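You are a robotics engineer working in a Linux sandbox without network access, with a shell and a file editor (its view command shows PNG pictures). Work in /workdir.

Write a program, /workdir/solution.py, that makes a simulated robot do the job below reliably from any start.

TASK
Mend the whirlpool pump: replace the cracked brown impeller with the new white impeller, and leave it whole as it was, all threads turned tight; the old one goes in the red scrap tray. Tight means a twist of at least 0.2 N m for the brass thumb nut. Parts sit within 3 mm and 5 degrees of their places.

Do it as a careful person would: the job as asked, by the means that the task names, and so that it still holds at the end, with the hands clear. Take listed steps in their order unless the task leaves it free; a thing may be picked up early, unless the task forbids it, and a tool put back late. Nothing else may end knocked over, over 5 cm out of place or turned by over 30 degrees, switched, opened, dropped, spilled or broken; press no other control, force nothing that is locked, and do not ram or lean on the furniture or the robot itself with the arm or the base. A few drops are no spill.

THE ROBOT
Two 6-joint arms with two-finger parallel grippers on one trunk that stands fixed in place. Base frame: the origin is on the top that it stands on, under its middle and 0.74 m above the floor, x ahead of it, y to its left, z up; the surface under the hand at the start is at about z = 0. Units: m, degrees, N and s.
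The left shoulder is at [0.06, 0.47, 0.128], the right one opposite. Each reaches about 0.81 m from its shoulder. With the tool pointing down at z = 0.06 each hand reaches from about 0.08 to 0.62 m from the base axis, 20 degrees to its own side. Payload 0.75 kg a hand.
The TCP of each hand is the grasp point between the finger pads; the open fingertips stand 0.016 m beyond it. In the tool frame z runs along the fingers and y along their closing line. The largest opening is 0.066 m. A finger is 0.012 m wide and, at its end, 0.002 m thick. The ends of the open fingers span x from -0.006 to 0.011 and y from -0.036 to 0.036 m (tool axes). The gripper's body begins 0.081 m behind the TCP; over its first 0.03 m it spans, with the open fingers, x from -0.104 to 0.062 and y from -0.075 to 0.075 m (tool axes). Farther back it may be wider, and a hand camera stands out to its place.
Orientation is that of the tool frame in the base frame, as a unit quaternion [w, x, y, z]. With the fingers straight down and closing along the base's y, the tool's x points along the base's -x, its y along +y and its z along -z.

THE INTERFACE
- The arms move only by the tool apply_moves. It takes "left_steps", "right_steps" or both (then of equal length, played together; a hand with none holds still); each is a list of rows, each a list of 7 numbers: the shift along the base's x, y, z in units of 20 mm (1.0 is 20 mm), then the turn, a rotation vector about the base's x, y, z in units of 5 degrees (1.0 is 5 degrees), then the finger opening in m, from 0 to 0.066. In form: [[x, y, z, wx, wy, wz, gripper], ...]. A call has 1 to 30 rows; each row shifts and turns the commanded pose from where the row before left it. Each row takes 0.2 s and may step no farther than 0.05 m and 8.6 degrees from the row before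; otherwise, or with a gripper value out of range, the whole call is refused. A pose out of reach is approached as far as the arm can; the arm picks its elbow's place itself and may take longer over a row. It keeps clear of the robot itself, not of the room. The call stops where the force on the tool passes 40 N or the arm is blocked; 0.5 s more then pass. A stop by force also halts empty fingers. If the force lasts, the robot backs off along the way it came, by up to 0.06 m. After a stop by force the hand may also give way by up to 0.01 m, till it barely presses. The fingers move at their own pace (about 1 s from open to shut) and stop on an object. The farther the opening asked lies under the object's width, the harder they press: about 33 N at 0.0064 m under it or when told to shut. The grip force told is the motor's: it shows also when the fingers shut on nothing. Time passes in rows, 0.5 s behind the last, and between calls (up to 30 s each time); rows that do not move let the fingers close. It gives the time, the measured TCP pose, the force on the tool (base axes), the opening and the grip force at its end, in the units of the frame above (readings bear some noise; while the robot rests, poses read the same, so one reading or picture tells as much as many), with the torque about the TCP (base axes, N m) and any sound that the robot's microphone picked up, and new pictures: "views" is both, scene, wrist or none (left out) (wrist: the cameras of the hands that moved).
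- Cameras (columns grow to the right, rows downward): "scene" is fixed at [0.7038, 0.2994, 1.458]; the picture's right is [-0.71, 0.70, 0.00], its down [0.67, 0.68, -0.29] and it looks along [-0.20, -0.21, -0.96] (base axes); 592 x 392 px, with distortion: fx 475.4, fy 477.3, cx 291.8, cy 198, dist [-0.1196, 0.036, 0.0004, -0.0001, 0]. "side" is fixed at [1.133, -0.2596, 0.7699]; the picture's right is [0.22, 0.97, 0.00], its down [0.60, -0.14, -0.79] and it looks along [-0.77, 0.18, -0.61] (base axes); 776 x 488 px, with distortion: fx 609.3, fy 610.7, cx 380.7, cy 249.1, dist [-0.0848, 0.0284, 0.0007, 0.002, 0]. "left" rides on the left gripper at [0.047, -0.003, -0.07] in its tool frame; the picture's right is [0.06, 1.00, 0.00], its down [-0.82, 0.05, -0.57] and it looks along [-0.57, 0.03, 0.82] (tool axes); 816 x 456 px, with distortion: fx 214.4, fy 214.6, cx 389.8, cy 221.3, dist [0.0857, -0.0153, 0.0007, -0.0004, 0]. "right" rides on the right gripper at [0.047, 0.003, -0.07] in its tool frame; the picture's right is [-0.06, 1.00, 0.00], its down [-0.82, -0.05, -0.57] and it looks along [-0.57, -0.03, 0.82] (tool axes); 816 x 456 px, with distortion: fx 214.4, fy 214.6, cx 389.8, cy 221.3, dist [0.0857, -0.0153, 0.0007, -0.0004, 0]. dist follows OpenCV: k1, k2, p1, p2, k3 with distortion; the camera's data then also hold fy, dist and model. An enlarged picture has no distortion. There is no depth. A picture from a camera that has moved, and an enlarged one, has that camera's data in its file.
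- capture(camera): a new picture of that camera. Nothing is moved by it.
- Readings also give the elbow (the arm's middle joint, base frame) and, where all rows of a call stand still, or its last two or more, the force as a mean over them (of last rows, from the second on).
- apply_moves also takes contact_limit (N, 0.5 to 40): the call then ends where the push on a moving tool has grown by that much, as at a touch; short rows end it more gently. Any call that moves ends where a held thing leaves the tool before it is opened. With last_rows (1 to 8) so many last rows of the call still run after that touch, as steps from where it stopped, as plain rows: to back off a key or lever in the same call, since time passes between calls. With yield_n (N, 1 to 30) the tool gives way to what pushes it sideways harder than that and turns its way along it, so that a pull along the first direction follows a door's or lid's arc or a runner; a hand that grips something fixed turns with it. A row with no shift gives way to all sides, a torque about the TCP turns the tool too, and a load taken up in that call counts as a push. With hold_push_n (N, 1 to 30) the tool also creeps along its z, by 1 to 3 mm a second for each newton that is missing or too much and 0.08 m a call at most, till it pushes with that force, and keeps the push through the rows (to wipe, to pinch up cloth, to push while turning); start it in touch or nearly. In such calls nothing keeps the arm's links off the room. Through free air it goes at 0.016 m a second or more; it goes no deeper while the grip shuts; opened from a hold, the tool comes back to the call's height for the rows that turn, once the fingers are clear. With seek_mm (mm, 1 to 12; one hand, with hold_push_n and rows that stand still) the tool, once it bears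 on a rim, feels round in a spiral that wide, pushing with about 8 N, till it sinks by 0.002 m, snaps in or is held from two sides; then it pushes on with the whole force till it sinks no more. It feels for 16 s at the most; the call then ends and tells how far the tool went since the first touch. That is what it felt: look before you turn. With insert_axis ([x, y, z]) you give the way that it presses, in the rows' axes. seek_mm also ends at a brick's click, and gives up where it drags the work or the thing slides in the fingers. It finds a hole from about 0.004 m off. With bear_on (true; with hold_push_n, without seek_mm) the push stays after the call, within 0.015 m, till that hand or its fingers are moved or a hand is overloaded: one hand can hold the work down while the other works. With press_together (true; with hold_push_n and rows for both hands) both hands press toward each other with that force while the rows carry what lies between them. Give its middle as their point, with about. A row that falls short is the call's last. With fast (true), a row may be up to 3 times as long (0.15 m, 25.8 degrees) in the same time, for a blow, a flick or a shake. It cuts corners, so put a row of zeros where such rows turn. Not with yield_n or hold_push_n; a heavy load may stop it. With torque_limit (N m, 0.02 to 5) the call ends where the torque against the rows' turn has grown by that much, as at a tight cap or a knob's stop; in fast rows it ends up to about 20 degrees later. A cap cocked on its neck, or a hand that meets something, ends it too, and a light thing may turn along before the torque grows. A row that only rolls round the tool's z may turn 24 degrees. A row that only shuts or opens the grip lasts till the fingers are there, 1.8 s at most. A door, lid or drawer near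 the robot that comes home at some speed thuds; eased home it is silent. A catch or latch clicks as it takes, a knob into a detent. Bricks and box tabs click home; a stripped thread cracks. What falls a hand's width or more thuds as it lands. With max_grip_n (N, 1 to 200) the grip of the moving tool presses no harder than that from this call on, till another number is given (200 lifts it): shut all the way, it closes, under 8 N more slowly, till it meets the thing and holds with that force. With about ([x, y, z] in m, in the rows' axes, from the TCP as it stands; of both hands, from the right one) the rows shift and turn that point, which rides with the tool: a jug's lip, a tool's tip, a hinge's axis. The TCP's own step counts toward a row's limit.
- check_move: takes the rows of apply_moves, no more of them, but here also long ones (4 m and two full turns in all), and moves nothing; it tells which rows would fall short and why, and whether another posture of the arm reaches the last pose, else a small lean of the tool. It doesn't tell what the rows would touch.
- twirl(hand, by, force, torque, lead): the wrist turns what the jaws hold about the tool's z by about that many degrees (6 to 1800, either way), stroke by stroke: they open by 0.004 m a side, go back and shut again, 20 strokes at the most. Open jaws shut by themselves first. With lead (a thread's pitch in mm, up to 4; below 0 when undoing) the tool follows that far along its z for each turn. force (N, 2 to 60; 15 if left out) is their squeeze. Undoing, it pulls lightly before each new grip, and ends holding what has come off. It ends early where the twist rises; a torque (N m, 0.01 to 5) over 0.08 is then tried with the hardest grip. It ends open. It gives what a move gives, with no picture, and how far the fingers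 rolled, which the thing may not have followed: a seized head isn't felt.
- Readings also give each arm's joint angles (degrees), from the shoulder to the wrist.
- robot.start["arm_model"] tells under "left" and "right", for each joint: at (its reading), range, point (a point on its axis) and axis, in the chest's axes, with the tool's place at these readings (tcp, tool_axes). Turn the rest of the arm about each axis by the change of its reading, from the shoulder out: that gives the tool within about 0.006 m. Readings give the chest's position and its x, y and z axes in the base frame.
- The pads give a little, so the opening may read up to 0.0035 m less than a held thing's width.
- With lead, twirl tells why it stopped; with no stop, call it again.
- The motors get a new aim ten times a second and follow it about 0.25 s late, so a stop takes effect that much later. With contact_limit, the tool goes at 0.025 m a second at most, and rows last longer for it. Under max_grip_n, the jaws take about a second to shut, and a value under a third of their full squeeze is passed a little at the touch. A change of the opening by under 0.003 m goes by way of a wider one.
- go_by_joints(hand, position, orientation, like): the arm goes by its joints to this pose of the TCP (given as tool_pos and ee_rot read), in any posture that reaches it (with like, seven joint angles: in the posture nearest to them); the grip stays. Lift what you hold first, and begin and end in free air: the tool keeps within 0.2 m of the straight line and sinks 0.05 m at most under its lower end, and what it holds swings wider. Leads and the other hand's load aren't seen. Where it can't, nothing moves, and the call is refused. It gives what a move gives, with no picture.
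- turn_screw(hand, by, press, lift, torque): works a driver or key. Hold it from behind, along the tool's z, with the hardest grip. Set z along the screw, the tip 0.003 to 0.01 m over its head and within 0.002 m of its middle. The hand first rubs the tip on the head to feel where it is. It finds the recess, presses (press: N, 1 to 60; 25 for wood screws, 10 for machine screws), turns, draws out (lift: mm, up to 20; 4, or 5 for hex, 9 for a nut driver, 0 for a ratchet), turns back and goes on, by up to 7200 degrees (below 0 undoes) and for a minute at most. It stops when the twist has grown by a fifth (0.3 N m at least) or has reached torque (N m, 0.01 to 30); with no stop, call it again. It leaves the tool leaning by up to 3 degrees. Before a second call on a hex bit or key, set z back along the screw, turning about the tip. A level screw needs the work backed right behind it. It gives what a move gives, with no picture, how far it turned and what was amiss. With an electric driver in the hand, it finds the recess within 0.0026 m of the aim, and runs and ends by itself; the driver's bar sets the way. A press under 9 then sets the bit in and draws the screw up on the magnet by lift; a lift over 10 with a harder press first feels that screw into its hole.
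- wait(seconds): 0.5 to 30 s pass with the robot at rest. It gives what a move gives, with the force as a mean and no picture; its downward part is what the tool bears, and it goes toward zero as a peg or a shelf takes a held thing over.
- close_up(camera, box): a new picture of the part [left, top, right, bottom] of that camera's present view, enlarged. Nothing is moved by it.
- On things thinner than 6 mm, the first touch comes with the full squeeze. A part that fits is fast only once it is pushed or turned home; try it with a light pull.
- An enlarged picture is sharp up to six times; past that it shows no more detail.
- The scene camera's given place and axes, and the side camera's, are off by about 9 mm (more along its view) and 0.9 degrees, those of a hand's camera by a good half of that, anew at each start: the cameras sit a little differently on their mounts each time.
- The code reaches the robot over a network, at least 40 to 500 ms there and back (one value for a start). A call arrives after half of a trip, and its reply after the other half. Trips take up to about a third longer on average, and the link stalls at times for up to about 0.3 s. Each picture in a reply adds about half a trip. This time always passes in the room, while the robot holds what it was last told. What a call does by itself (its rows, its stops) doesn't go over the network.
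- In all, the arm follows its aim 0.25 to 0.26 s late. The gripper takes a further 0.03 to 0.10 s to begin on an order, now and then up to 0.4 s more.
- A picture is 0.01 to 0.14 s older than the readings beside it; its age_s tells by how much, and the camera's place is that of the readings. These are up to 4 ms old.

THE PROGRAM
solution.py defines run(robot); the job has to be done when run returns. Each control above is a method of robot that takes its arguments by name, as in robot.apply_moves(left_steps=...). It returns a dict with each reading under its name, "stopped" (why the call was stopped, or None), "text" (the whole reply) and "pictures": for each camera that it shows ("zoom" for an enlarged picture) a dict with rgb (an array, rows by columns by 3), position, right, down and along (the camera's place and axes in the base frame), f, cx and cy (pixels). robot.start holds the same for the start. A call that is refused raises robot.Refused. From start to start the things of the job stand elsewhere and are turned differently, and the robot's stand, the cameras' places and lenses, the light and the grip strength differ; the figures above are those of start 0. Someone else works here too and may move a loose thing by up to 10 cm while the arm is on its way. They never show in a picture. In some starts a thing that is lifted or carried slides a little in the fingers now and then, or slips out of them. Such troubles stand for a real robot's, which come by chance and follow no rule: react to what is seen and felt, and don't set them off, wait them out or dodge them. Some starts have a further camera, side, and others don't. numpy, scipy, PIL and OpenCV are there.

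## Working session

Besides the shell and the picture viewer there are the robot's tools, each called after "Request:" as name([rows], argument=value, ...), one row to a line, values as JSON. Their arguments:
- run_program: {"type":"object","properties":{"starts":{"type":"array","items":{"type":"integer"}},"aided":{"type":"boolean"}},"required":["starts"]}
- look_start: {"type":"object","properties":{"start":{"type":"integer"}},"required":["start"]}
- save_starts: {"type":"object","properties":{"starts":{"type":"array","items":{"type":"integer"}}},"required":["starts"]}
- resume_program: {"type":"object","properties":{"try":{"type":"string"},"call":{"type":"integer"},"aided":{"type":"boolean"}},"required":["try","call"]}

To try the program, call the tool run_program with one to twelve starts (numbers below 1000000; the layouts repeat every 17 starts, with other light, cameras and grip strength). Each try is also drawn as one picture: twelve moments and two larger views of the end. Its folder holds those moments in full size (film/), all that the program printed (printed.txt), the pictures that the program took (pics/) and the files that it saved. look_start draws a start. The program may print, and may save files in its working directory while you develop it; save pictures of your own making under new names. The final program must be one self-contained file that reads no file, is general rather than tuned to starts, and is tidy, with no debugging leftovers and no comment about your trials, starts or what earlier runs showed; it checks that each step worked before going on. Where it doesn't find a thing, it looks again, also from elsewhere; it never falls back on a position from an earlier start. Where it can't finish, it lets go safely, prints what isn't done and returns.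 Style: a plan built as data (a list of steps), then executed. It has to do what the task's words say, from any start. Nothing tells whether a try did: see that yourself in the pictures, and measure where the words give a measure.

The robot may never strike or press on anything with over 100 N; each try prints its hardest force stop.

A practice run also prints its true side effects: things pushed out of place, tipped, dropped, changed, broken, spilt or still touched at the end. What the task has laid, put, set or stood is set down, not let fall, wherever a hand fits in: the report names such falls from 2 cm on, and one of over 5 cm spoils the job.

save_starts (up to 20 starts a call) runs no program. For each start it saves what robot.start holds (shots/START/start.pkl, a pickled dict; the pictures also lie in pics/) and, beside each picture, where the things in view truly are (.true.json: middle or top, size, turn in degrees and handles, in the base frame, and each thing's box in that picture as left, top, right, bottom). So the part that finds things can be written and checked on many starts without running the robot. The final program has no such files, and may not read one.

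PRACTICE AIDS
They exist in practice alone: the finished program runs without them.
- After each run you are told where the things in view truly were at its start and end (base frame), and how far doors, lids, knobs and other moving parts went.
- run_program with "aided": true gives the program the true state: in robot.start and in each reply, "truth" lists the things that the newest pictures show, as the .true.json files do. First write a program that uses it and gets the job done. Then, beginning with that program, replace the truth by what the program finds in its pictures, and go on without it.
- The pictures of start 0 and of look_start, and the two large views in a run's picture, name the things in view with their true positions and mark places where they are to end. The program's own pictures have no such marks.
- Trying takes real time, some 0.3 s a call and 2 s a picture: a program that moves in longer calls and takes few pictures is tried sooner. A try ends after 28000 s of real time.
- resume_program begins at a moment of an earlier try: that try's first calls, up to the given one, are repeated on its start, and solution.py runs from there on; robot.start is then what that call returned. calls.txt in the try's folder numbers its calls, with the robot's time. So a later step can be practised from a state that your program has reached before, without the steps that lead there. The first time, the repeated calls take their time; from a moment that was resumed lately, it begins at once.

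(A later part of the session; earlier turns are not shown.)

```bash
cd /workdir && cat src/e_room.py
```

```text
# ---------------------------------------------------------------- room for the arms

HAND_BALLS = np.array([(0, -55, -96, 22), (0, -20, -96, 22), (0, 20, -96, 22), (0, 55, -96, 22), (-76, 0, -108, 32),
                       (-40, 0, -104, 25), (40, 0, -90, 22), (0, 0, -135, 38), (0, 0, -170, 35)]) * MM
FINGER_BALLS = np.array([(2, 1, 12, 4), (1, 5, -8, 9), (0, 8, -35, 16), (0, 10, -62, 20)]) * MM
SPINS = np.arange(-165.0, 166, 15)
LEANS, TILTED_LEANS = np.array([0.0, 10, 20, 30, 40, 45, 50]), np.arange(-50.0, 56, 5)
LEAFLET_TOP = 0.265
WOBBLE = 12


def outside(first, second):
    """The distance from a corner, given the distances from its two faces."""
    return np.hypot(excess(first), excess(second)) + np.minimum(np.maximum(first, second), 0)


class Room:
    """What stands on the table, and the choice of grips, places and routes that keep clear of it."""

    def __init__(self, arms, parts):
        self.arms, self.parts = arms, parts
        self.pump = self.leaflet = self.tray = self.table = self.free = None
        self.floor = LEAFLET_TOP

    def place_pump(self, at):
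        self.pump = at
        for part in self.parts:
            if part.on_pump is not None:
                part.at = at @ part.on_pump

    def place_part(self, part, at):
        """Notes where a part was seen. One on the pump tells where that is, and a nut how high it is screwed."""
        if part.on_pump is None:
            part.at = at
            return
        shift = carry(at, UP * part.pinch) - part.middle
        if part.shape is NUT:
            height = np.clip(part.on_pump[2, 3] + shift[2], NUT_TIGHT, NUT_LOOSE + MM)
            shift[2] -= height - part.on_pump[2, 3]
            part.on_pump = shifted(part.seat, UP * (height - NUT_TIGHT))
        self.place_pump(shifted(self.pump, shift))

    def map_table(self, view, camera):
        """Notes for points all over the table how much bare wood lies round each."""
        points = grid(np.array([0.15, 0, 0]), 0.75, 0.01)
        wood, _ = view.read_off(view.tints["wood"], carry(inverse(camera), points))
        wood = cv2.morphologyEx(wood.astype(np.uint8), cv2.MORPH_CLOSE, np.ones((2, 2), np.uint8))
        self.table = points[::3, ::3].reshape(-1, 3)
        self.free = 0.01 * cv2.distanceTransform(wood, cv2.DIST_L2, 5)[::3, ::3].ravel()

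    def within_reach(self, spot):
        """Whether a spot is on the table, and a hand can look down on it."""
        top = cv2.convexHull(self.table[self.free > 0.025, :2].astype(np.float32))
        reach = min(norm((spot - arm.shoulder)[:2]) for arm in self.arms)
        return 0.17 < reach < 0.72 and cv2.pointPolygonTest(top, tuple(map(float, spot[:2])), True) > -0.02

    def drums(self, *skipped):
        """The obstacles as upright drums: x, y, radius and top. The robot's mast and feet come first."""
        drums = [(0, 0, 0.034, 2.0), (0, 0, 0.05, 0.13), *[(*arm.shoulder[:2], 0.11, 0.12) for arm in self.arms]]
        if self.pump is not None:
            x, y, deck = self.pump[:3, 3]
            drums += [(x, y, 0.133, 0.015), (x, y, 0.093, deck - 3 * MM)]
            drums += [(*(self.pump @ stud)[:2, 3], 3 * MM, deck + STUD_TIP) for stud in STUDS]
        if self.tray is not None:
            drums += [(x, y, 0.008, 0.03) for x, y, _ in carry(self.tray, rectangle(0.074, 0.064, 0, 4))]
        for part in self.parts:
            if part.at is not None and not part.lost and part not in skipped:
                drums += part.drums()
        return np.array(drums)

    def clearance(self, arm, tools, opening, part=None, laden=False):
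        """How far the arm keeps from all but the part, at each of these poses; if laden, with its load."""
        finger = FINGER_BALLS + [0, opening / 2, 0, 0]
        balls = [HAND_BALLS, finger, finger * [1, -1, 1, 1]]
        if laden:
            rim = carry(arm.grasp, circle(arm.load.radius - 0.01, 0.01, 8))
            balls.append(np.column_stack([rim, np.full(8, 0.01)]))
        balls = np.vstack(balls)
        hand = tools[..., None, :3, 3] + balls[:, :3] @ np.swapaxes(tools[..., :3, :3], -1, -2)
        elbow, wrist, _ = arm.skeleton(tools)
        links = [wrist + (elbow - wrist) * k for k in np.linspace(0, 1, 11)]
        links += [elbow + (arm.shoulder - elbow) * k for k in (0.1, 0.2, 0.3, 0.4)]
        centres = np.concatenate([hand, np.stack(links, -2)], -2)
        drums = self.drums(part, arm.load)
        gaps = outside(lengths(centres[..., None, :2] - drums[:, :2]) - drums[:, 2], centres[..., 2:] - drums[:, 3])
        gaps = gaps.min(-1)
        if self.leaflet is not None:
            x, y, z = np.moveaxis(carry(inverse(self.leaflet), centres), -1, 0)
            front, back = -0.89 * (y + 0.0965) + 0.455 * z, 0.977 * (y - 0.0965) + 0.212 * z
            across = np.where(z > LEAFLET_TOP, np.hypot(y - 0.039, z - LEAFLET_TOP), np.maximum(front, back))
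            gaps = np.minimum(gaps, outside(np.abs(x) - 0.21, across) - 0.01)
        gaps = gaps - np.concatenate([balls[:, 3], np.full(len(links), 0.028)])
        return np.minimum(gaps.min(-1), (hand[..., 2] - balls[:, 3]).min(-1) - self.floor)

    def costs(self, arm, tools, opening, rise=0.0, part=None, extra=0.0):
        """What it costs to work at these poses and rise from them; infinite where that can't be done."""
        ends = np.stack([tools, shifted(tools, UP * rise)])
        costs = extra + arm.strain(ends).max(0) + tilt_of(-tools) / 10
        order = np.argsort(costs)
        judged, costs[order[300:]] = order[:300], np.inf
        gaps = self.clearance(arm, ends[:, judged], opening, part).min(0)
        costs[judged] += np.where(gaps > 0, 100 * excess(0.025 - gaps), np.inf)
        return costs

    def spots(self, part, lying=False):
        """The poses on the free table at which a part can be laid aside, and what speaks against each.

        A nut that can't be stood up at once is laid with its head toward a shoulder, from where it can be.
        """
        drums = self.drums(part)
        taken = (lengths(self.table[:, None, :2] - drums[:, :2]) - drums[:, 2]).min(1)
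        spare = np.minimum(self.free, taken) - part.radius - 0.03 * lying
        points, spare = self.table[spare > 0.025], spare[spare > 0.025]
        extra = 5 * lengths((points - self.pump[:3, 3])[:, :2]) + 40 * excess(0.08 - spare)
        if lying:
            goals = np.array([[upright(point, bearing(point - arm.shoulder)) @ LYING for arm in self.arms]
                              for point in points])
        else:
            turned = np.array([upright((0, 0, 0), yaw) for yaw in range(0, 360, 30)])
            goals = shifted(np.tile(turned, (len(points), 1, 1, 1)), points[:, None])
        return goals.reshape(-1, 4, 4), np.repeat(extra, goals.shape[1])

    def seats(self, part):
        """The poses in which a part sits in its place on the pump, and what speaks against each."""
        goals = [self.pump @ part.seat @ upright((0, 0, 0), yaw) for yaw in range(0, 360, part.period or 15)]
        return np.array(goals), np.zeros(len(goals))

    def in_tray(self):
        """The poses in which an impeller lies about in the middle of the red tray, and what speaks against each."""
        spots = grid(UP * 4 * MM, 0.012, 0.012).reshape(-1, 3)
        goals = [self.tray @ upright(spot, yaw) for spot in spots for yaw in range(0, 360, 20)]
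        return np.array(goals), np.repeat(150 * lengths(spots[:, :2]), 18)

    def best_goal(self, arm, part, grasp, goals):
        """The cost and the pose of the goal that an arm serves best with a part in this grasp.

        On the pump, the hand camera has to see enough of it: it must not look back, and better not outward.
        """
        poses, extra = goals
        if not len(poses):
            return np.inf, None
        tools = poses @ inverse(grasp)
        if poses[0, 2, 3] > DECK / 2:
            _, yaws, leans = grip_of(tools)
            outward = np.sum(heading(yaws) * (poses - self.pump)[:, :3, 3], 1) / norm(STUDS[0][:3, 3])
            extra = np.where(leans < -12, np.inf, extra + 3 * excess(outward) ** 2)
        costs = self.costs(arm, tools, part.opening, part.rise, part, extra)
        return costs.min(), poses[costs.argmin()]

    def best_grip(self, part, goals, at_work):
        """The arm with which a part is best taken up to reach one of the goals, and its tool's facing, or None.

        A facing is the tool's pose for a grip at the origin.
        """
        options, axis, tilted = [], part.at[:3, 2], tilt_of(part.at) > 15
        middle = part.middle + UP * excess(0.011 - part.middle[2])
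        for arm in self.arms:
            yaws = np.append(bearing(middle - arm.shoulder) + SPINS, bearing(axis) + np.arange(0, 360 * tilted, 90))
            facings = grip_pose(np.zeros(3), yaws[:, None], TILTED_LEANS if tilted else LEANS).reshape(-1, 4, 4)
            askew = np.abs(facings[:, :3, 1] @ axis)
            askew = np.sqrt(excess(1 - askew ** 2)) if part.endwise else askew
            costs = self.costs(arm, shifted(facings, middle), part.opening, part.rise, part,
                               np.where(askew < 0.45, 15 * askew * tilted, np.inf) + 0.7 * (arm is not at_work))
            options += [(cost, arm, facing) for cost, facing in zip(costs, facings) if np.isfinite(cost)]
        lowest, best = np.inf, None
        for cost, arm, facing in sorted(options, key=lambda option: option[0]):
            if cost < lowest:
                cost += self.best_goal(arm, part, part.grasp(shifted(facing, part.middle)), goals)[0]
                if cost < lowest:
                    lowest, best = cost, (arm, facing)
        return best

    def stance(self, nut):
        """The arm, its tool's facing and the range of rolls from that with which a nut is turned in the least time.

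        Where the hand has to lean to reach the nut, it wobbles as it rolls, and that limits the range.
        """
        options, point, rolls = [], carry(self.pump @ nut.seat, UP * (nut.pinch + 3 * MM)), np.arange(-160.0, 161, 5)
        for arm, lean in product(self.arms, np.arange(0, 31, 2.5)):
            facing = grip_pose(np.zeros(3), bearing(point - arm.shoulder), lean)
            tools = shifted(rolled(facing, rolls), point)
            wobble = np.abs(angle_between(tools[:, :3, 1], UP) - 90)
            costs = self.costs(arm, tools, STROKE_GAP, 0.03, nut, np.where(wobble < WOBBLE, lean / 2, np.inf))
            for count in range(7, len(rolls) + 1):
                means = np.lib.stride_tricks.sliding_window_view(costs, count).mean(1)
                first = means.argmin()
                seconds = 2400 * 4.0 / (5 * count - 5) + 7 * means[first]
                options.append((seconds, arm, facing, rolls[first], rolls[first + count - 1]))
        cost, *stance = min(options, key=lambda option: option[0])
        if not np.isfinite(cost):
            raise Trouble(f"no arm has room to turn {nut.name}")
        return stance

    def vantage(self, arms, point, places, at_work=None):
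        """The best arm and pose among those that bring a point to one of these places in the tool's frame."""
        options = []
        for arm in arms:
            tools = grip_pose(np.zeros(3), (bearing(point - arm.shoulder) + SPINS)[:, None], LEANS).reshape(-1, 4, 4)
            tools[:, :3, 3] = point
            tools = np.concatenate([tools @ pose(-np.array(place)) for place in places])
            costs = self.costs(arm, tools, OPEN)
            options.append((costs.min() + 4 * (arm is not at_work), arm, tools[costs.argmin()]))
        cost, arm, tool = min(options, key=lambda option: option[0])
        if not np.isfinite(cost):
            raise Trouble("no arm has room to look there")
        return arm, tool

    def route(self, arm, goal):
        """Poses that lead from the arm's aim to a goal: up, round the shoulder, and down again."""
        def polar(tool):
            point, yaw, lean = grip_of(tool)
            span = point - arm.shoulder
            return np.array([norm(span[:2]), bearing(span), point[2], wrap(yaw - bearing(span)), lean])

        def poses(states):
            radius, waist, height, spin, lean = np.moveaxis(states, -1, 0)
            points = arm.shoulder * [1, 1, 0] + radius[..., None] * heading(waist) + height[..., None] * UP
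            return arm.in_reach(grip_pose(points, waist + spin, lean))

        def via(end, radius, height, spin, lean):
            return [min(end[0], radius), end[1], max(end[2], height), end[3] * spin, max(end[4], lean)]

        start, end = polar(arm.as_true(arm.aim)), polar(goal)
        corners = np.array([[start, via(start, *choice), via(end, *choice), end] for choice in product(
            (1.0, 0.42, 0.34, 0.26), np.arange(0.15, 0.44, 0.035), (1, 0), (-90, 15, 35))])
        legs = np.diff(corners, axis=1)
        rows = np.max([np.hypot(np.hypot(legs[..., 0], legs[..., 2]), np.radians(legs[..., 1]) * corners[:, 1:, 0]) / 0.028,
                       np.hypot(np.abs(legs[..., 1] + legs[..., 3]), legs[..., 4]) / 8], 0)
        tools = poses(corners[:, :3, None] + legs[:, :, None] * np.linspace(0, 1, 13)[:, None])
        gaps = self.clearance(arm, shifted(tools, -0.012 * UP), arm.opening, laden=arm.load is not None)
        ends = min(gaps[0, 0, 0], gaps[0, -1, -1], 0.0)
        blocked = (gaps < ends - 0.004) | (np.isinf(arm.strain(tools)) & np.isfinite(arm.strain(tools[0, 0, 0])))
        costs = np.sum((rows + 1) * (1 + 8 * np.mean(excess(1 - gaps / 0.04) ** 2, 2) + 1000 * blocked.mean(2)), 1)
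        best = costs.argmin()
        if blocked[best].sum() > 2:
            raise Trouble(f"the {arm.side} arm finds no free way")
        route = []
        for corner, leg, count in zip(corners[best], legs[best], np.ceil(rows[best]).astype(int)):
            if count:
                route += list(poses(corner + leg * np.minimum(np.arange(1, count + 2) / count, 1)[:, None]))
        return route[:-1] + [goal]
```

```bash
cd /workdir && cat src/f_eyes.py
```

```text
# ---------------------------------------------------------------- finding and measuring

OVERHEAD = (0.005, 0, 0.17)
ASLANT = [(0.02, -0.13, 0.18), (0.02, 0.13, 0.18)]


class Bench:
    """The robot at its table: it brings the arms where they are needed and keeps track of where things are."""

    def __init__(self, robot):
        self.robot, self.parts = robot, pump_parts()
        self.arms = [Arm(robot, side) for side in ("left", "right")]
        self.room = Room(self.arms, list(self.parts.values()))
        self.arm, self.pump_measured, self.scene = None, False, None

    @property
    def laden(self):
        """The arm that holds a part, if any does."""
        return next((arm for arm in self.arms if arm.load), None)

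    def go(self, arm, goal):
        """Brings an arm to a pose through free air, after the other one has made way."""
        if arm is not self.arm:
            self.park()
            self.arm = arm
        arm.follow(self.room.route(arm, goal))
        if norm((arm.read - arm.aim)[:3, 3]) > 0.03:
            arm.aim = arm.read

    def park(self):
        if self.arm:
            self.go(self.arm, self.arm.parking)
            self.arm = None

    def withdraw(self):
        for arm in sorted(self.arms, key=lambda arm: arm is not self.arm):
            if norm((arm.aim - arm.parking)[:3, 3]) > 0.02:
                self.go(arm, arm.parking)
        self.arm = None

    def prepare(self, arm):
        """Calibrates an arm's camera over bare wood before that arm first handles something."""
        points = self.room.table[np.argsort(-self.room.free)]
        points = points[np.abs(lengths(points - arm.shoulder) - 0.44) < 0.14]
        for point in points[:30:10]:
            if not arm.calibrated:
                arm.opening = 0.045
                self.go(*self.room.vantage([arm], point, [(-0.04, 0, 0.117)]))
                arm.calibrate()
        if not arm.calibrated:
            raise Trouble(f"the {arm.side} camera doesn't show its fingertips clearly")

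    def survey(self):
        """Finds everything in the scene camera's picture, which the pump sets right once a hand has measured it."""
        self.withdraw()
        room, new = self.room, self.parts[NEW]
        view = View(self.robot.capture(camera="scene")["pictures"]["scene"])
        camera, middle = view.pose, np.array([0.25, 0, 0])
        _, pump = search_pattern(view, camera, self.pump_colours(), middle + UP * DECK, 0.6, 0.015, [0])
        if not self.pump_measured:
            room.place_pump(pump)
        elif norm((room.pump - pump)[:2, 3]) < 0.07:
            camera, room.floor = shifted(camera, (room.pump - pump)[:3, 3] * [1, 1, 0]), 0.0
        else:
            self.pump_measured = False
            raise Trouble("the scene camera shows the pump elsewhere than the hand camera did")
        room.map_table(view, camera)
        _, room.leaflet = search_pattern(view, camera, LEAFLET_COLOURS, middle, 0.6, 0.025, np.arange(0, 360, 12))
        _, room.tray = search_pattern(view, camera, TRAY_COLOURS, middle, 0.6, 0.02, np.arange(0, 180, 20))
        if all(part.on_pump is not None for part in self.parts.values() if part is not new):
            score, new.at = search_pattern(view, camera, IMPELLER_COLOURS, middle, 0.6, 0.01, [0])
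            new.lost, self.scene = score < 0.88, (view, camera)

    def pump_colours(self):
        return PUMP_COLOURS if self.parts[LID].on_pump is not None else PUMP_COLOURS[:-1]

    def pump_shape(self):
        """The pump with what is on it just now."""
        closed = self.parts[LID].on_pump is not None
        shape = list(FLANGE if closed else RIM)
        for part in self.parts.values():
            if part.on_pump is not None and not (closed and part.shape is IMPELLER):
                shape += moved(part.shape, part.on_pump)
        return shape + [body for stud in STUDS for body in moved(STUD, stud)]

    def overlook(self):
        """Finds the pump and its turn from high above."""
        room = self.room
        arm, tool = room.vantage(self.arms, room.pump[:3, 3], [(0, 0, 0.2)])
        self.go(arm, tool)
        views, shape = arm.look(), self.pump_shape()
        _, at = search_pattern(views[0], arm.camera, self.pump_colours(), room.pump[:3, 3], 0.15, 0.015, [0])
        guesses = [shifted(at, (at - arm.camera)[:3, 3] * k) for k in (-0.06, -0.03, 0, 0.03, 0.06)]
        at, _ = arm.find(views, [body for body in shape if norm(body.middle[:2]) < MM], guesses, 0.02, (12, 12, 12, 4, 4, 4))
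        views = arm.look(at[:3, 3], 0.11)[::-1]
        guesses = [at @ upright((0, 0, 0), yaw) for yaw in range(0, 360, 5)]
        at, _ = arm.find(views, [body for body in shape if norm(body.middle[:2]) > MM], guesses, 0.004, (3, 3, 3, 2, 2, 4))
        at, share = arm.fit(views, shape, at, (6, 6, 6, 3, 3, 3))
        if share < 0.5:
            raise Trouble("the pump can't be made out")
        room.place_pump(arm.level(at))
        self.pump_measured = True

    def see_load(self, arm, views):
        """Measures how the held part sits in the fingers, where it may have slid or swung, and masks it."""
        part = arm.load
        at, share = arm.fit(views, part.shape, arm.tool @ arm.grasp, part.slack(3, 3))
        if share < 0.62:
            guesses = [arm.tool @ pose([0, 0, PADS + slide], turn([0, swing, 0])) @ pose([0, 0, -PADS]) @ arm.grasp
                       for swing in range(-30, 31, 10) for slide in (-4 * MM, 0, 4 * MM, 8 * MM)]
            at, share = max((at, share), arm.find(views, part.shape, guesses, 0.008, part.slack(3, 5)),
                            key=lambda found: found[1])
        if share > 0.4:
            arm.grasp = inverse(arm.tool) @ at
        arm.mask(views, part.shape, arm.tool @ arm.grasp)

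    def see_pump(self, arm, part=None, span=0.0):
        """Measures the pump anew from close by. Gives the pose in its frame of a part that is held or on it."""
        room = self.room
        views = arm.look(part.at[:3, 3] + UP * 0.01 if part and part.shape is NUT and not span else None)
        if arm.load:
            self.see_load(arm, views)
        if arm.load and arm.load.name == LID:
            return self.glimpse_pump(arm, views)
        if span:
            guesses = [room.pump @ upright(UP * z * MM, yaw) for z in (-12, -4, 4, 12) for yaw in (-5, 0, 5)]
            at, share = arm.find(views, self.pump_shape(), guesses, span, (8, 8, 8, 3, 3, 3))
        else:
            at, share = arm.fit(views, self.pump_shape(), room.pump, (4, 4, 2, 1.5, 1.5, 1.5))
        if share < 0.5:
            if span:
                self.pump_measured = False
                raise Trouble("the pump is not where it was")
            return self.see_pump(arm, part, 0.03)
        seen = arm.load and inverse(at) @ arm.tool @ arm.grasp
        if part and part is not arm.load:
            guesses = [shifted(at @ part.on_pump, UP * z * MM) for z in range(-6, 7, 2)]
            seen, share = arm.find(views, part.shape, guesses, 0.002, part.slack(3, 2))
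            seen = inverse(at) @ seen
        room.place_pump(arm.level(at))
        if arm.load:
            arm.load.at = arm.tool @ arm.grasp
        if share < 0.5:
            part.on_pump, part.lost = None, True
            raise Trouble(f"{part.name} is not in its place on the pump")
        if part and part.on_pump is not None and part.shape is NUT:
            room.place_part(part, shifted(part.at, UP * (seen - part.on_pump)[2, 3]))
        return seen

    def glimpse_pump(self, arm, views):
        """Like see_pump with the cover in the hand, which hides all but some of the flange, at best."""
        at, share = arm.fit(views, FLANGE, self.room.pump, (2.5, 2.5, 2, 0.2, 0.2, 0.2))
        if share > 0.35:
            self.room.place_pump(at)
        arm.load.at = arm.tool @ arm.grasp
        return inverse(self.room.pump) @ arm.load.at

    def mask_others(self, arm, views, part):
        for other in self.parts.values():
            if other is not part and other.at is not None and not other.lost:
                if other.shape is NUT or other.on_pump is None:
                    arm.mask(views, other.shape, other.at)

    def see_part(self, arm, part, span=0.0):
        """Measures a part anew where it should be."""
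        views = arm.look(part.middle if part.shape is NUT else None, 0.03 + span)
        self.mask_others(arm, views, part)
        if span:
            yaws = range(-30, 30, 10) if part.period == 60 else (-6, 0, 6) if part.period else (0,)
            heights, slack = ((-12, -4, 4, 12), (8, 6)) if span > 0.015 else ((-5, 0, 5), (6, 3))
            guesses = [shifted(part.at, UP * z * MM) @ upright((0, 0, 0), yaw) for z in heights for yaw in yaws]
            at, share = arm.find(views, part.shape, guesses, span, part.slack(*slack), 6)
        else:
            at, share = arm.fit(views, part.shape, part.at, part.slack(3, 2))
        if share > (0.57 if tilt_of(at) < 45 else 0.47):
            self.room.place_part(part, at)
        elif not span:
            self.see_part(arm, part, 0.02)
        elif part.on_pump is not None:
            self.see_pump(arm, part, 0.03)
        else:
            part.lost = True
            raise Trouble(f"{part.name} is not where it should be")

    def see_tray(self, spot):
        """Looks for the red tray round a spot, past the brown impeller; tells whether it is there."""
        old, room = self.parts[OLD], self.room
        arm, tool = room.vantage(self.arms, spot, ASLANT if self.laden else [OVERHEAD], self.arm)
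        self.go(arm, tool)
        views = arm.look()
        if arm.load:
            self.see_load(arm, views)
        else:
            arm.mask(views, old.shape, old.at)
        score, at = search_pattern(views[0], arm.camera, TRAY_COLOURS, spot, 0.12, 0.015, np.arange(0, 180, 15))
        if score > 0.8:
            room.tray = at
        return score > 0.8

    # ---- looking for what is lost

    def round_about(self, spot, pitch):
        """Spots within reach all round one, the nearest first."""
        spots = filter(self.room.within_reach, grid(spot, 0.5, pitch).reshape(-1, 3))
        return sorted(spots, key=lambda other: norm(other - spot))[:12]

    def find_tray(self):
        """Measures the red tray where it was; failing that, where the scene camera now shows it, and all round."""
        if not self.see_tray(self.room.tray[:3, 3]):
            self.survey()
            if not any(map(self.see_tray, self.round_about(self.room.tray[:3, 3], 0.2))):
                raise Trouble("the red tray is nowhere to be seen")

    def changes(self):
        """The places on the table at which the scene camera shows something new that no known part explains."""
        self.withdraw()
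        before, camera = self.scene
        now = View(self.robot.capture(camera="scene")["pictures"]["scene"])
        now.hidden = cv2.dilate(before.tints["dark"].astype(np.uint8), np.ones((9, 9), np.uint8))
        for part in self.parts.values():
            if part.at is not None and not part.lost:
                now.hide(carry(inverse(camera) @ part.at, circle(part.radius + 0.01, part.height / 2)))
        points = carry(camera, now.rays(now.changed_spots(before)))
        eye = camera[:3, 3]
        return eye + (points - eye) * (eye[2] / (eye[2] - points[:, 2:]))

    def hiding_places(self, last):
        """Where to look for a thing: where it last was, where the scene has changed, and then all round."""
        yield last
        yield from sorted(self.changes()[:5], key=lambda spot: norm(spot - last))
        yield from self.round_about(last, 0.13)

    def inspect(self, part, spot):
        """Looks from above for a part in any pose round a spot, on the table or the pump; tells whether it is there."""
        room = self.room
        on_deck = norm((spot - room.pump[:3, 3])[:2]) < 0.11
        spot = spot + UP * (room.pump[2, 3] + 0.003 if on_deck else 0)
        arm, tool = room.vantage(self.arms, spot, [OVERHEAD], self.arm)
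        self.prepare(arm)
        arm.opening = OPEN
        self.go(arm, tool)
        at = self.pick_out(arm, part, spot, (-10, 5) if on_deck else (0,))
        if at is None:
            return False
        part.at, part.lost, part.on_pump = at, False, None
        seen = inverse(room.pump @ part.seat) @ at
        if part.shape is NUT and norm(seen[:2, 3]) < 0.007 and -0.008 < seen[2, 3] < 0.014 and tilt_of(seen) < 8:
            part.on_pump = shifted(part.seat, UP * (NUT_LOOSE - NUT_TIGHT))
            room.place_pump(room.pump)
        return True

    def pick_out(self, arm, part, spot, heights):
        """The pose in which the hand camera shows a part round a spot, or None."""
        views, span = arm.look(), 0.075
        self.mask_others(arm, views, part)
        if part.shape is NUT:
            score, at = search_pattern(views[0], arm.camera, NUT_COLOURS, spot, 0.13, 0.006, [0])
            if score > 0.75:
                spot, span = at[:3, 3], 0.02
                views = arm.look(spot + UP * 0.013, 0.04)
                self.mask_others(arm, views, part)
        guesses = [shifted(rest, spot + UP * z * MM) for rest in part.rests() for z in heights]
        at, share = arm.find(views, part.shape, guesses, span, part.slack(10, 12), 16)
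        inside = carry(inverse(arm.camera) @ at, circle(0.6 * part.radius, part.height / 3))
        pale, seen = views[0].read_off(views[0].tints["pale"], inside)
        right_colour = (pale.sum() > 0.3 * seen.sum()) == (part.name in (NEW, LID))
        return at if share > (0.5 if views[1:] else 0.62) and seen.mean() > 0.6 and right_colour else None

    def locate(self, part):
        """Finds a part that is not where it should be."""
        spots = self.hiding_places(part.at[:3, 3] * [1, 1, 0])
        if not any(self.inspect(part, spot) for spot in spots if self.room.within_reach(spot)):
            raise Trouble(f"{part.name} is nowhere to be seen")
```

```bash
cd /workdir && cat src/g_job.py | head -420
```

```text
# ---------------------------------------------------------------- handling

SEATED, TIGHT_ENOUGH, TIGHT = 0.13, 0.27, 0.36
FEELING = [(0, 0, 0), (0, 0, 1), (0, 0, -1), (1, 0, 0), (-1, 0, 0), (0, 1, 0), (0, -1, 0), (0, 0, 2), (0, 0, -2),
           (2, 0, 0), (-2, 0, 0)]


class Strokes:
    """The turning of a nut by a hand that only rolls its wrist, to and fro between two angles.

    Fingers that roll on round a nut which stands still work their way off it, so the last turn goes step by step.
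    Loosening and tightening are done about the roll at which a leaning hand sits square on the nut.
    """

    def __init__(self, arm, first, last):
        self.arm, self.start, self.first, self.last = arm, arm.aim, first, last
        self.way, self.idle = np.sign(last - first), [0.05]
        self.square = np.clip(0, min(first, last) + 15, max(first, last) - 15) - 10 * self.way
        self.count = int(np.ceil(300 / abs(last - first)))
        self.round = self.count * abs(last - first)

    def rolls(self, start, end, pace=23.0):
        return np.linspace(start, end, int(np.ceil(abs(end - start) / pace)) + 1)

    def roll(self, rolls, grip=FULL_GRIP, press=0.0):
        """Rolls the shut hand through these angles; gives the torque beyond that of a nut which runs freely."""
        self.arm.send([SHUT, *shifted(rolled(self.start, np.subtract(rolls, self.first)), -UP * press)], grip)
        if self.arm.width < 0.018:
            raise Trouble("the fingers have no nut between them")
        return self.arm.torque - np.clip(np.median(self.idle), 0, 0.1)

    def regrip(self, start, end):
        self.arm.send([STROKE_GAP, *rolled(self.start, self.rolls(start, end) - self.first)])

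    def spin(self, press=0.0):
        """Runs the nut about once round with a light grip, pressing down by so much."""
        for _ in range(self.count):
            self.roll(self.rolls(self.first, self.last), LIGHT_GRIP, press)
            self.idle.append(self.arm.torque)
            self.regrip(self.last, self.first)

    def loosen(self):
        end = self.square + 24 * self.way
        self.regrip(self.first, self.square)
        self.roll(self.rolls(self.square, end, 6))
        self.regrip(end, self.first)

    def run_home(self):
        """Turns the nut about once round, unless it meets its seat before; tells whether it does."""
        for _ in range(self.count):
            self.roll([self.first])
            for roll in self.rolls(self.first, self.last)[1:]:
                if self.roll([roll]) > SEATED:
                    self.regrip(roll, self.first)
                    return True
            self.regrip(self.last, self.first)
        return False

    def draw_tight(self):
        """Turns on in small steps while the torque grows; tells whether the nut is tight, and then stays there."""
        self.regrip(self.first, self.square)
        torques = [self.roll([self.square])]
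        for roll in self.square + self.way * np.arange(2, 25, 2):
            torques.append(self.roll([roll]))
            if max(torques) > TIGHT or (len(torques) > 3 and max(torques[-2:]) < max(SEATED, max(torques) - 0.06)):
                break
        if max(torques) < TIGHT_ENOUGH:
            self.regrip(roll, self.first)
        return max(torques) >= TIGHT_ENOUGH


class Job(Bench):
    """The steps of the repair. Each can be taken up again from wherever a trouble has left it."""

    def approach(self, arm, part, facing):
        """Brings the open hand over a part and measures it; tells whether it is about where it was thought to be."""
        self.prepare(arm)
        planned, arm.opening = part.at, part.opening
        self.go(arm, shifted(facing, part.middle + UP * part.rise))
        if part.on_pump is not None:
            self.see_pump(arm, part, 0.03)
        else:
            self.see_part(arm, part, 0.03)
            if not arm.levelled and tilt_of(part.at) < 10:
                part.at = arm.level(part.at)
        return norm((part.at - planned)[:2, 3]) < 0.025

    def hover(self, arm, part, facing):
        """Holds the fingertips just above a part, exactly over it."""
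        for _ in range(4):
            arm.settle(shifted(facing, part.middle + UP * (part.rise - 0.018)))
            self.see_part(arm, part)
            if norm((grip_of(arm.tool)[0] - part.middle)[:2]) < 1.5 * MM:
                return

    def straddle(self, arm, part, facing):
        """Sets the open fingers round a part, coming straight down."""
        for _ in range(3):
            self.hover(arm, part, facing)
            arm.rise((part.middle - grip_of(arm.tool)[0])[2])
            self.see_part(arm, part)
            if norm((grip_of(arm.tool)[0] - part.middle)[:2]) < 3 * MM:
                return
            arm.rise(part.rise)
        raise Trouble(f"the fingers do not get round {part.name}")

    def ways_aside(self, part):
        """The sets of goals at which a part may be laid aside, the better first."""
        if not part.endwise:
            yield self.room.spots(part)
        if part.shape is NUT:
            yield self.room.spots(part, lying=True)

    def choose_grip(self, part, goals):
        """The arm and facing to take a part with: for one of the goals if possible, else to lay it better."""
        if part.lost:
            self.locate(part)
        for part.endwise in (False, True)[:1 + (60 < tilt_of(part.at) < 120)]:
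            for choice in chain([goals], self.ways_aside(part)):
                grip = self.room.best_grip(part, choice, self.arm)
                if grip:
                    return grip
        part.lost, part.endwise = part.on_pump is None, False
        raise Trouble(f"no arm can take {part.name}")

    def preview(self, arm, cover, facing, goals):
        """Measures the pump from the pose in which the hand will bring the cover, and then see little of it."""
        grasp = cover.grasp(shifted(facing, cover.middle))
        cost, goal = self.room.best_goal(arm, cover, grasp, goals)
        if np.isfinite(cost) and goal[2, 3] > DECK / 2:
            self.prepare(arm)
            arm.opening, tool = cover.opening, shifted(goal, UP * 0.04) @ inverse(grasp)
            self.go(arm, tool)
            arm.settle(tool, tries=1)
            self.see_pump(arm, span=0.03)

    def pick(self, part, goals):
        """Takes up a part, if possible in a grip that suits one of the goals."""
        for _ in range(3):
            arm, facing = self.choose_grip(part, goals)
            if part.name == LID:
                self.preview(arm, part, facing, goals)
            if self.approach(arm, part, facing):
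                break
        self.straddle(arm, part, facing)
        arm.send([SHUT])
        if abs(arm.width - part.width) > 0.005:
            raise Trouble(f"the fingers did not close on {part.name}")
        gripped, mounted, part.on_pump = arm.aim, part.on_pump, None
        arm.load, arm.grasp = part, part.grasp(arm.tool)
        if mounted is not None:
            rest = NUT_LOOSE if part.shape is NUT else part.seat[2, 3]
            if not arm.pull(0.009, 24) or self.see_pump(arm, part)[2, 3] < rest + 2.5 * MM:
                arm.send(between(arm.aim, gripped, 0.01))
                part.on_pump, part.thread = mounted, 500
                self.let_go(arm)
                raise Trouble(f"{part.name} does not come off")
        arm.rise(part.rise - (0.015 if mounted is not None else 0))

    def let_go(self, arm):
        """Takes the load off the hand, opens it and draws it up."""
        part, arm.load = arm.load, None
        arm.send([pose(arm.leading(arm.tool)[:3, 3], arm.aim[:3, :3]), part.opening])
        arm.rise(part.rise)

    def put_down(self, arm, goals):
        """Sets the held part down at the best of the goals and sees that it is there."""
        part = arm.load
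        cost, goal = self.room.best_goal(arm, part, arm.grasp, goals)
        if not np.isfinite(cost):
            raise Trouble(f"there is no room to put {part.name} down")
        self.go(arm, shifted(goal, UP * part.rise) @ inverse(arm.grasp))
        self.see_load(arm, arm.look())
        arm.follow(between(arm.as_true(arm.aim), shifted(goal, UP * 0.008) @ inverse(arm.grasp), 0.012))
        arm.note_lag()
        if not arm.press(0.033, 4, 3 * MM):
            raise Trouble(f"nothing bears {part.name}")
        self.let_go(arm)
        self.see_part(arm, part, 0.012)

    def can_bring(self, arm, goals):
        return np.isfinite(self.room.best_goal(arm, arm.load, arm.grasp, goals)[0])

    def set_aside(self, arm):
        """Sets the held part down on the table."""
        for goals in self.ways_aside(arm.load):
            if self.can_bring(arm, goals):
                return self.put_down(arm, goals)
        raise Trouble(f"there is no room to put {arm.load.name} aside")

    def fetch(self, part, goals):
        """Gets a part into a hand so that it can reach one of the goals, by way of the table if need be; gives the arm."""
        for _ in range(8):
            arm = self.laden
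            if not arm:
                self.pick(part, goals)
                continue
            self.see_load(arm, arm.look())
            if arm.load is part and self.can_bring(arm, goals):
                return arm
            self.set_aside(arm)
        raise Trouble(f"{part.name} can't be brought where it belongs")

    def align(self, part, place, tolerance):
        """Holds the part in the hand at a pose of the pump's frame."""
        arm = self.arm
        for _ in range(4):
            arm.settle(self.room.pump @ place @ inverse(arm.grasp), tolerance, 4)
            miss = (self.see_pump(arm, part) - place)[:3, 3]
            if norm(miss[:2]) < tolerance and abs(miss[2]) < 3 * MM:
                return

    def slip_on(self, part, tip, rest, force, play):
        """Lowers a part over its studs or its shaft, from their tip to where it rests, and leaves it there.

        Where it meets the tip instead, it feels round in steps of the play that it has.
        """
        room = self.room
        arm = self.fetch(part, room.seats(part))
        _, goal = room.best_goal(arm, part, arm.grasp, room.seats(part))
        seat = shifted(inverse(room.pump) @ goal, -UP * part.seat[2, 3])
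        self.go(arm, room.pump @ shifted(seat, UP * (tip + 0.03)) @ inverse(arm.grasp))
        self.see_pump(arm, part, 0.03)
        for ahead, left, round_about in FEELING:
            yaw = grip_of(inverse(room.pump) @ arm.tool)[1]
            place = shifted(seat, play * (ahead * heading(yaw) + left * heading(yaw + 90)) + UP * (tip + 0.006))
            self.align(part, place @ upright((0, 0, 0), round_about * play / MM), play / 2)
            arm.press(tip - rest + 0.022, force)
            height = self.see_pump(arm, part)[2, 3]
            if height < tip - 0.003 and height > rest + 0.002:
                arm.press(height - rest + 0.005, force / 2)
                height = self.see_pump(arm, part)[2, 3]
            if height < rest + 0.004:
                part.on_pump = shifted(seat, UP * rest)
                self.let_go(arm)
                return
            arm.rise(tip - height + 0.03)
        raise Trouble(f"{part.name} does not go on")

    def check_seat(self, part):
        """Sees that a part sits in its place on the pump."""
        seen = inverse(part.on_pump) @ self.see_pump(self.arm, part)
        if norm(seen[:3, 3]) > 2.2 * MM or tilt_of(seen) > 3.5 or abs(yaw_of(seen)) > 4:
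            part.on_pump = part.on_pump @ seen
            raise Trouble(f"{part.name} does not sit right")

    def set_round(self, nut, way):
        """Sets the open fingers round a nut, ready to turn it counterclockwise (1) or clockwise (-1)."""
        for _ in range(3):
            arm, facing, *rolls = self.room.stance(nut)
            first, last = rolls[::way]
            facing, = rolled(facing, [first])
            if self.approach(arm, nut, facing):
                break
        self.straddle(arm, nut, facing)
        return Strokes(arm, first, last)

    def recentre(self, nut, strokes):
        """Measures how high a nut is screwed, and brings the hand back to its middle."""
        self.see_part(strokes.arm, nut, 0.006)
        miss = grip_of(strokes.arm.tool)[0] - nut.middle
        strokes.start = shifted(strokes.start, -np.clip(miss * [0.7, 0.7, 0.5], -3 * MM, 3 * MM))
        strokes.arm.send([strokes.start])
        return nut.on_pump[2, 3]

    def unscrew(self, nut):
        strokes = self.set_round(nut, 1)
        height = nut.on_pump[2, 3]
        for count in range(16):
            if count % 3 == 0 and height < NUT_LOOSE - 4 * MM:
                strokes.loosen()
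            strokes.spin()
            nut.thread -= strokes.round
            height = self.recentre(nut, strokes)
            if height < NUT_LOOSE - 2 * MM:
                nut.thread = max(nut.thread, 360)
            if nut.thread <= 0:
                break
        self.leave(nut)

    def tighten(self, nut):
        strokes = self.set_round(nut, -1)
        height, tight = nut.on_pump[2, 3], False
        for count in range(1, 13):
            seated = False
            if height > NUT_TIGHT + 1.7 * MM and count * strokes.round < 2000:
                strokes.spin(3 * MM * (height > NUT_LOOSE - 1.5 * MM))
            else:
                seated = strokes.run_home()
            height = self.recentre(nut, strokes)
            tight = seated and strokes.draw_tight()
            if tight:
                break
        self.leave(nut)
        height = self.see_pump(strokes.arm, nut, 0.008)[2, 3]
        if not tight or height > NUT_TIGHT + 2.5 * MM:
            nut.thread = 400 + (NUT_LOOSE - height) / MM * 400
            raise Trouble(f"{nut.name} does not screw down")

    def leave(self, nut):
        self.arm.send([nut.opening])
        self.arm.rise(nut.rise)

    # ---- the steps of the plan

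    def lay_aside(self, name):
        part = self.parts[name]
        if part.on_pump is not None and part.thread > 0 and part.shape is NUT:
            self.unscrew(part)
        if not self.laden:
            self.pick(part, self.room.spots(part))
        self.set_aside(self.laden)

    def scrap(self, name):
        part, room = self.parts[name], self.room
        self.fetch(part, room.in_tray())
        self.find_tray()
        self.put_down(self.fetch(part, room.in_tray()), room.in_tray())
        self.find_tray()
        if norm((part.at - room.tray)[:2, 3]) > 0.045 or tilt_of(part.at) > 12:
            raise Trouble(f"{name} does not lie in the tray")

    def fit_impeller(self, name):
        part = self.parts[name]
        self.slip_on(part, SHAFT_TIP, part.seat[2, 3], 20, 1.4 * MM)
        self.check_seat(part)

    def fit_cover(self, name):
        part = self.parts[name]
        self.slip_on(part, STUD_TIP, 0.0, 8, 1.8 * MM)
        self.check_seat(part)

    def screw_on(self, name):
        nut = self.parts[name]
        if nut.on_pump is not None and nut.thread > 0:
            self.unscrew(nut)
        if nut.on_pump is None:
            self.slip_on(nut, STUD_TIP, NUT_LOOSE, 8, 0.9 * MM)
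        self.tighten(nut)

    # ---- after a trouble

    def recover(self):
        """Frees the hand from whatever it touches, and finds the pump again if that is lost."""
        arm = self.arm
        if arm:
            if not arm.load:
                arm.send([min(max(arm.width + 0.015, 0.045), OPEN)])
            arm.rise(0.045)
            if arm.load and (arm.load.name == LID or not self.pump_measured):
                self.set_aside(arm)
        if self.room.pump is not None and not self.pump_measured:
            self.survey()
            self.overlook()
            self.survey()

    def give_up(self):
        """Sets down what is still held, and takes the hands away."""
        if self.laden:
            self.set_aside(self.laden)
        self.withdraw()
```

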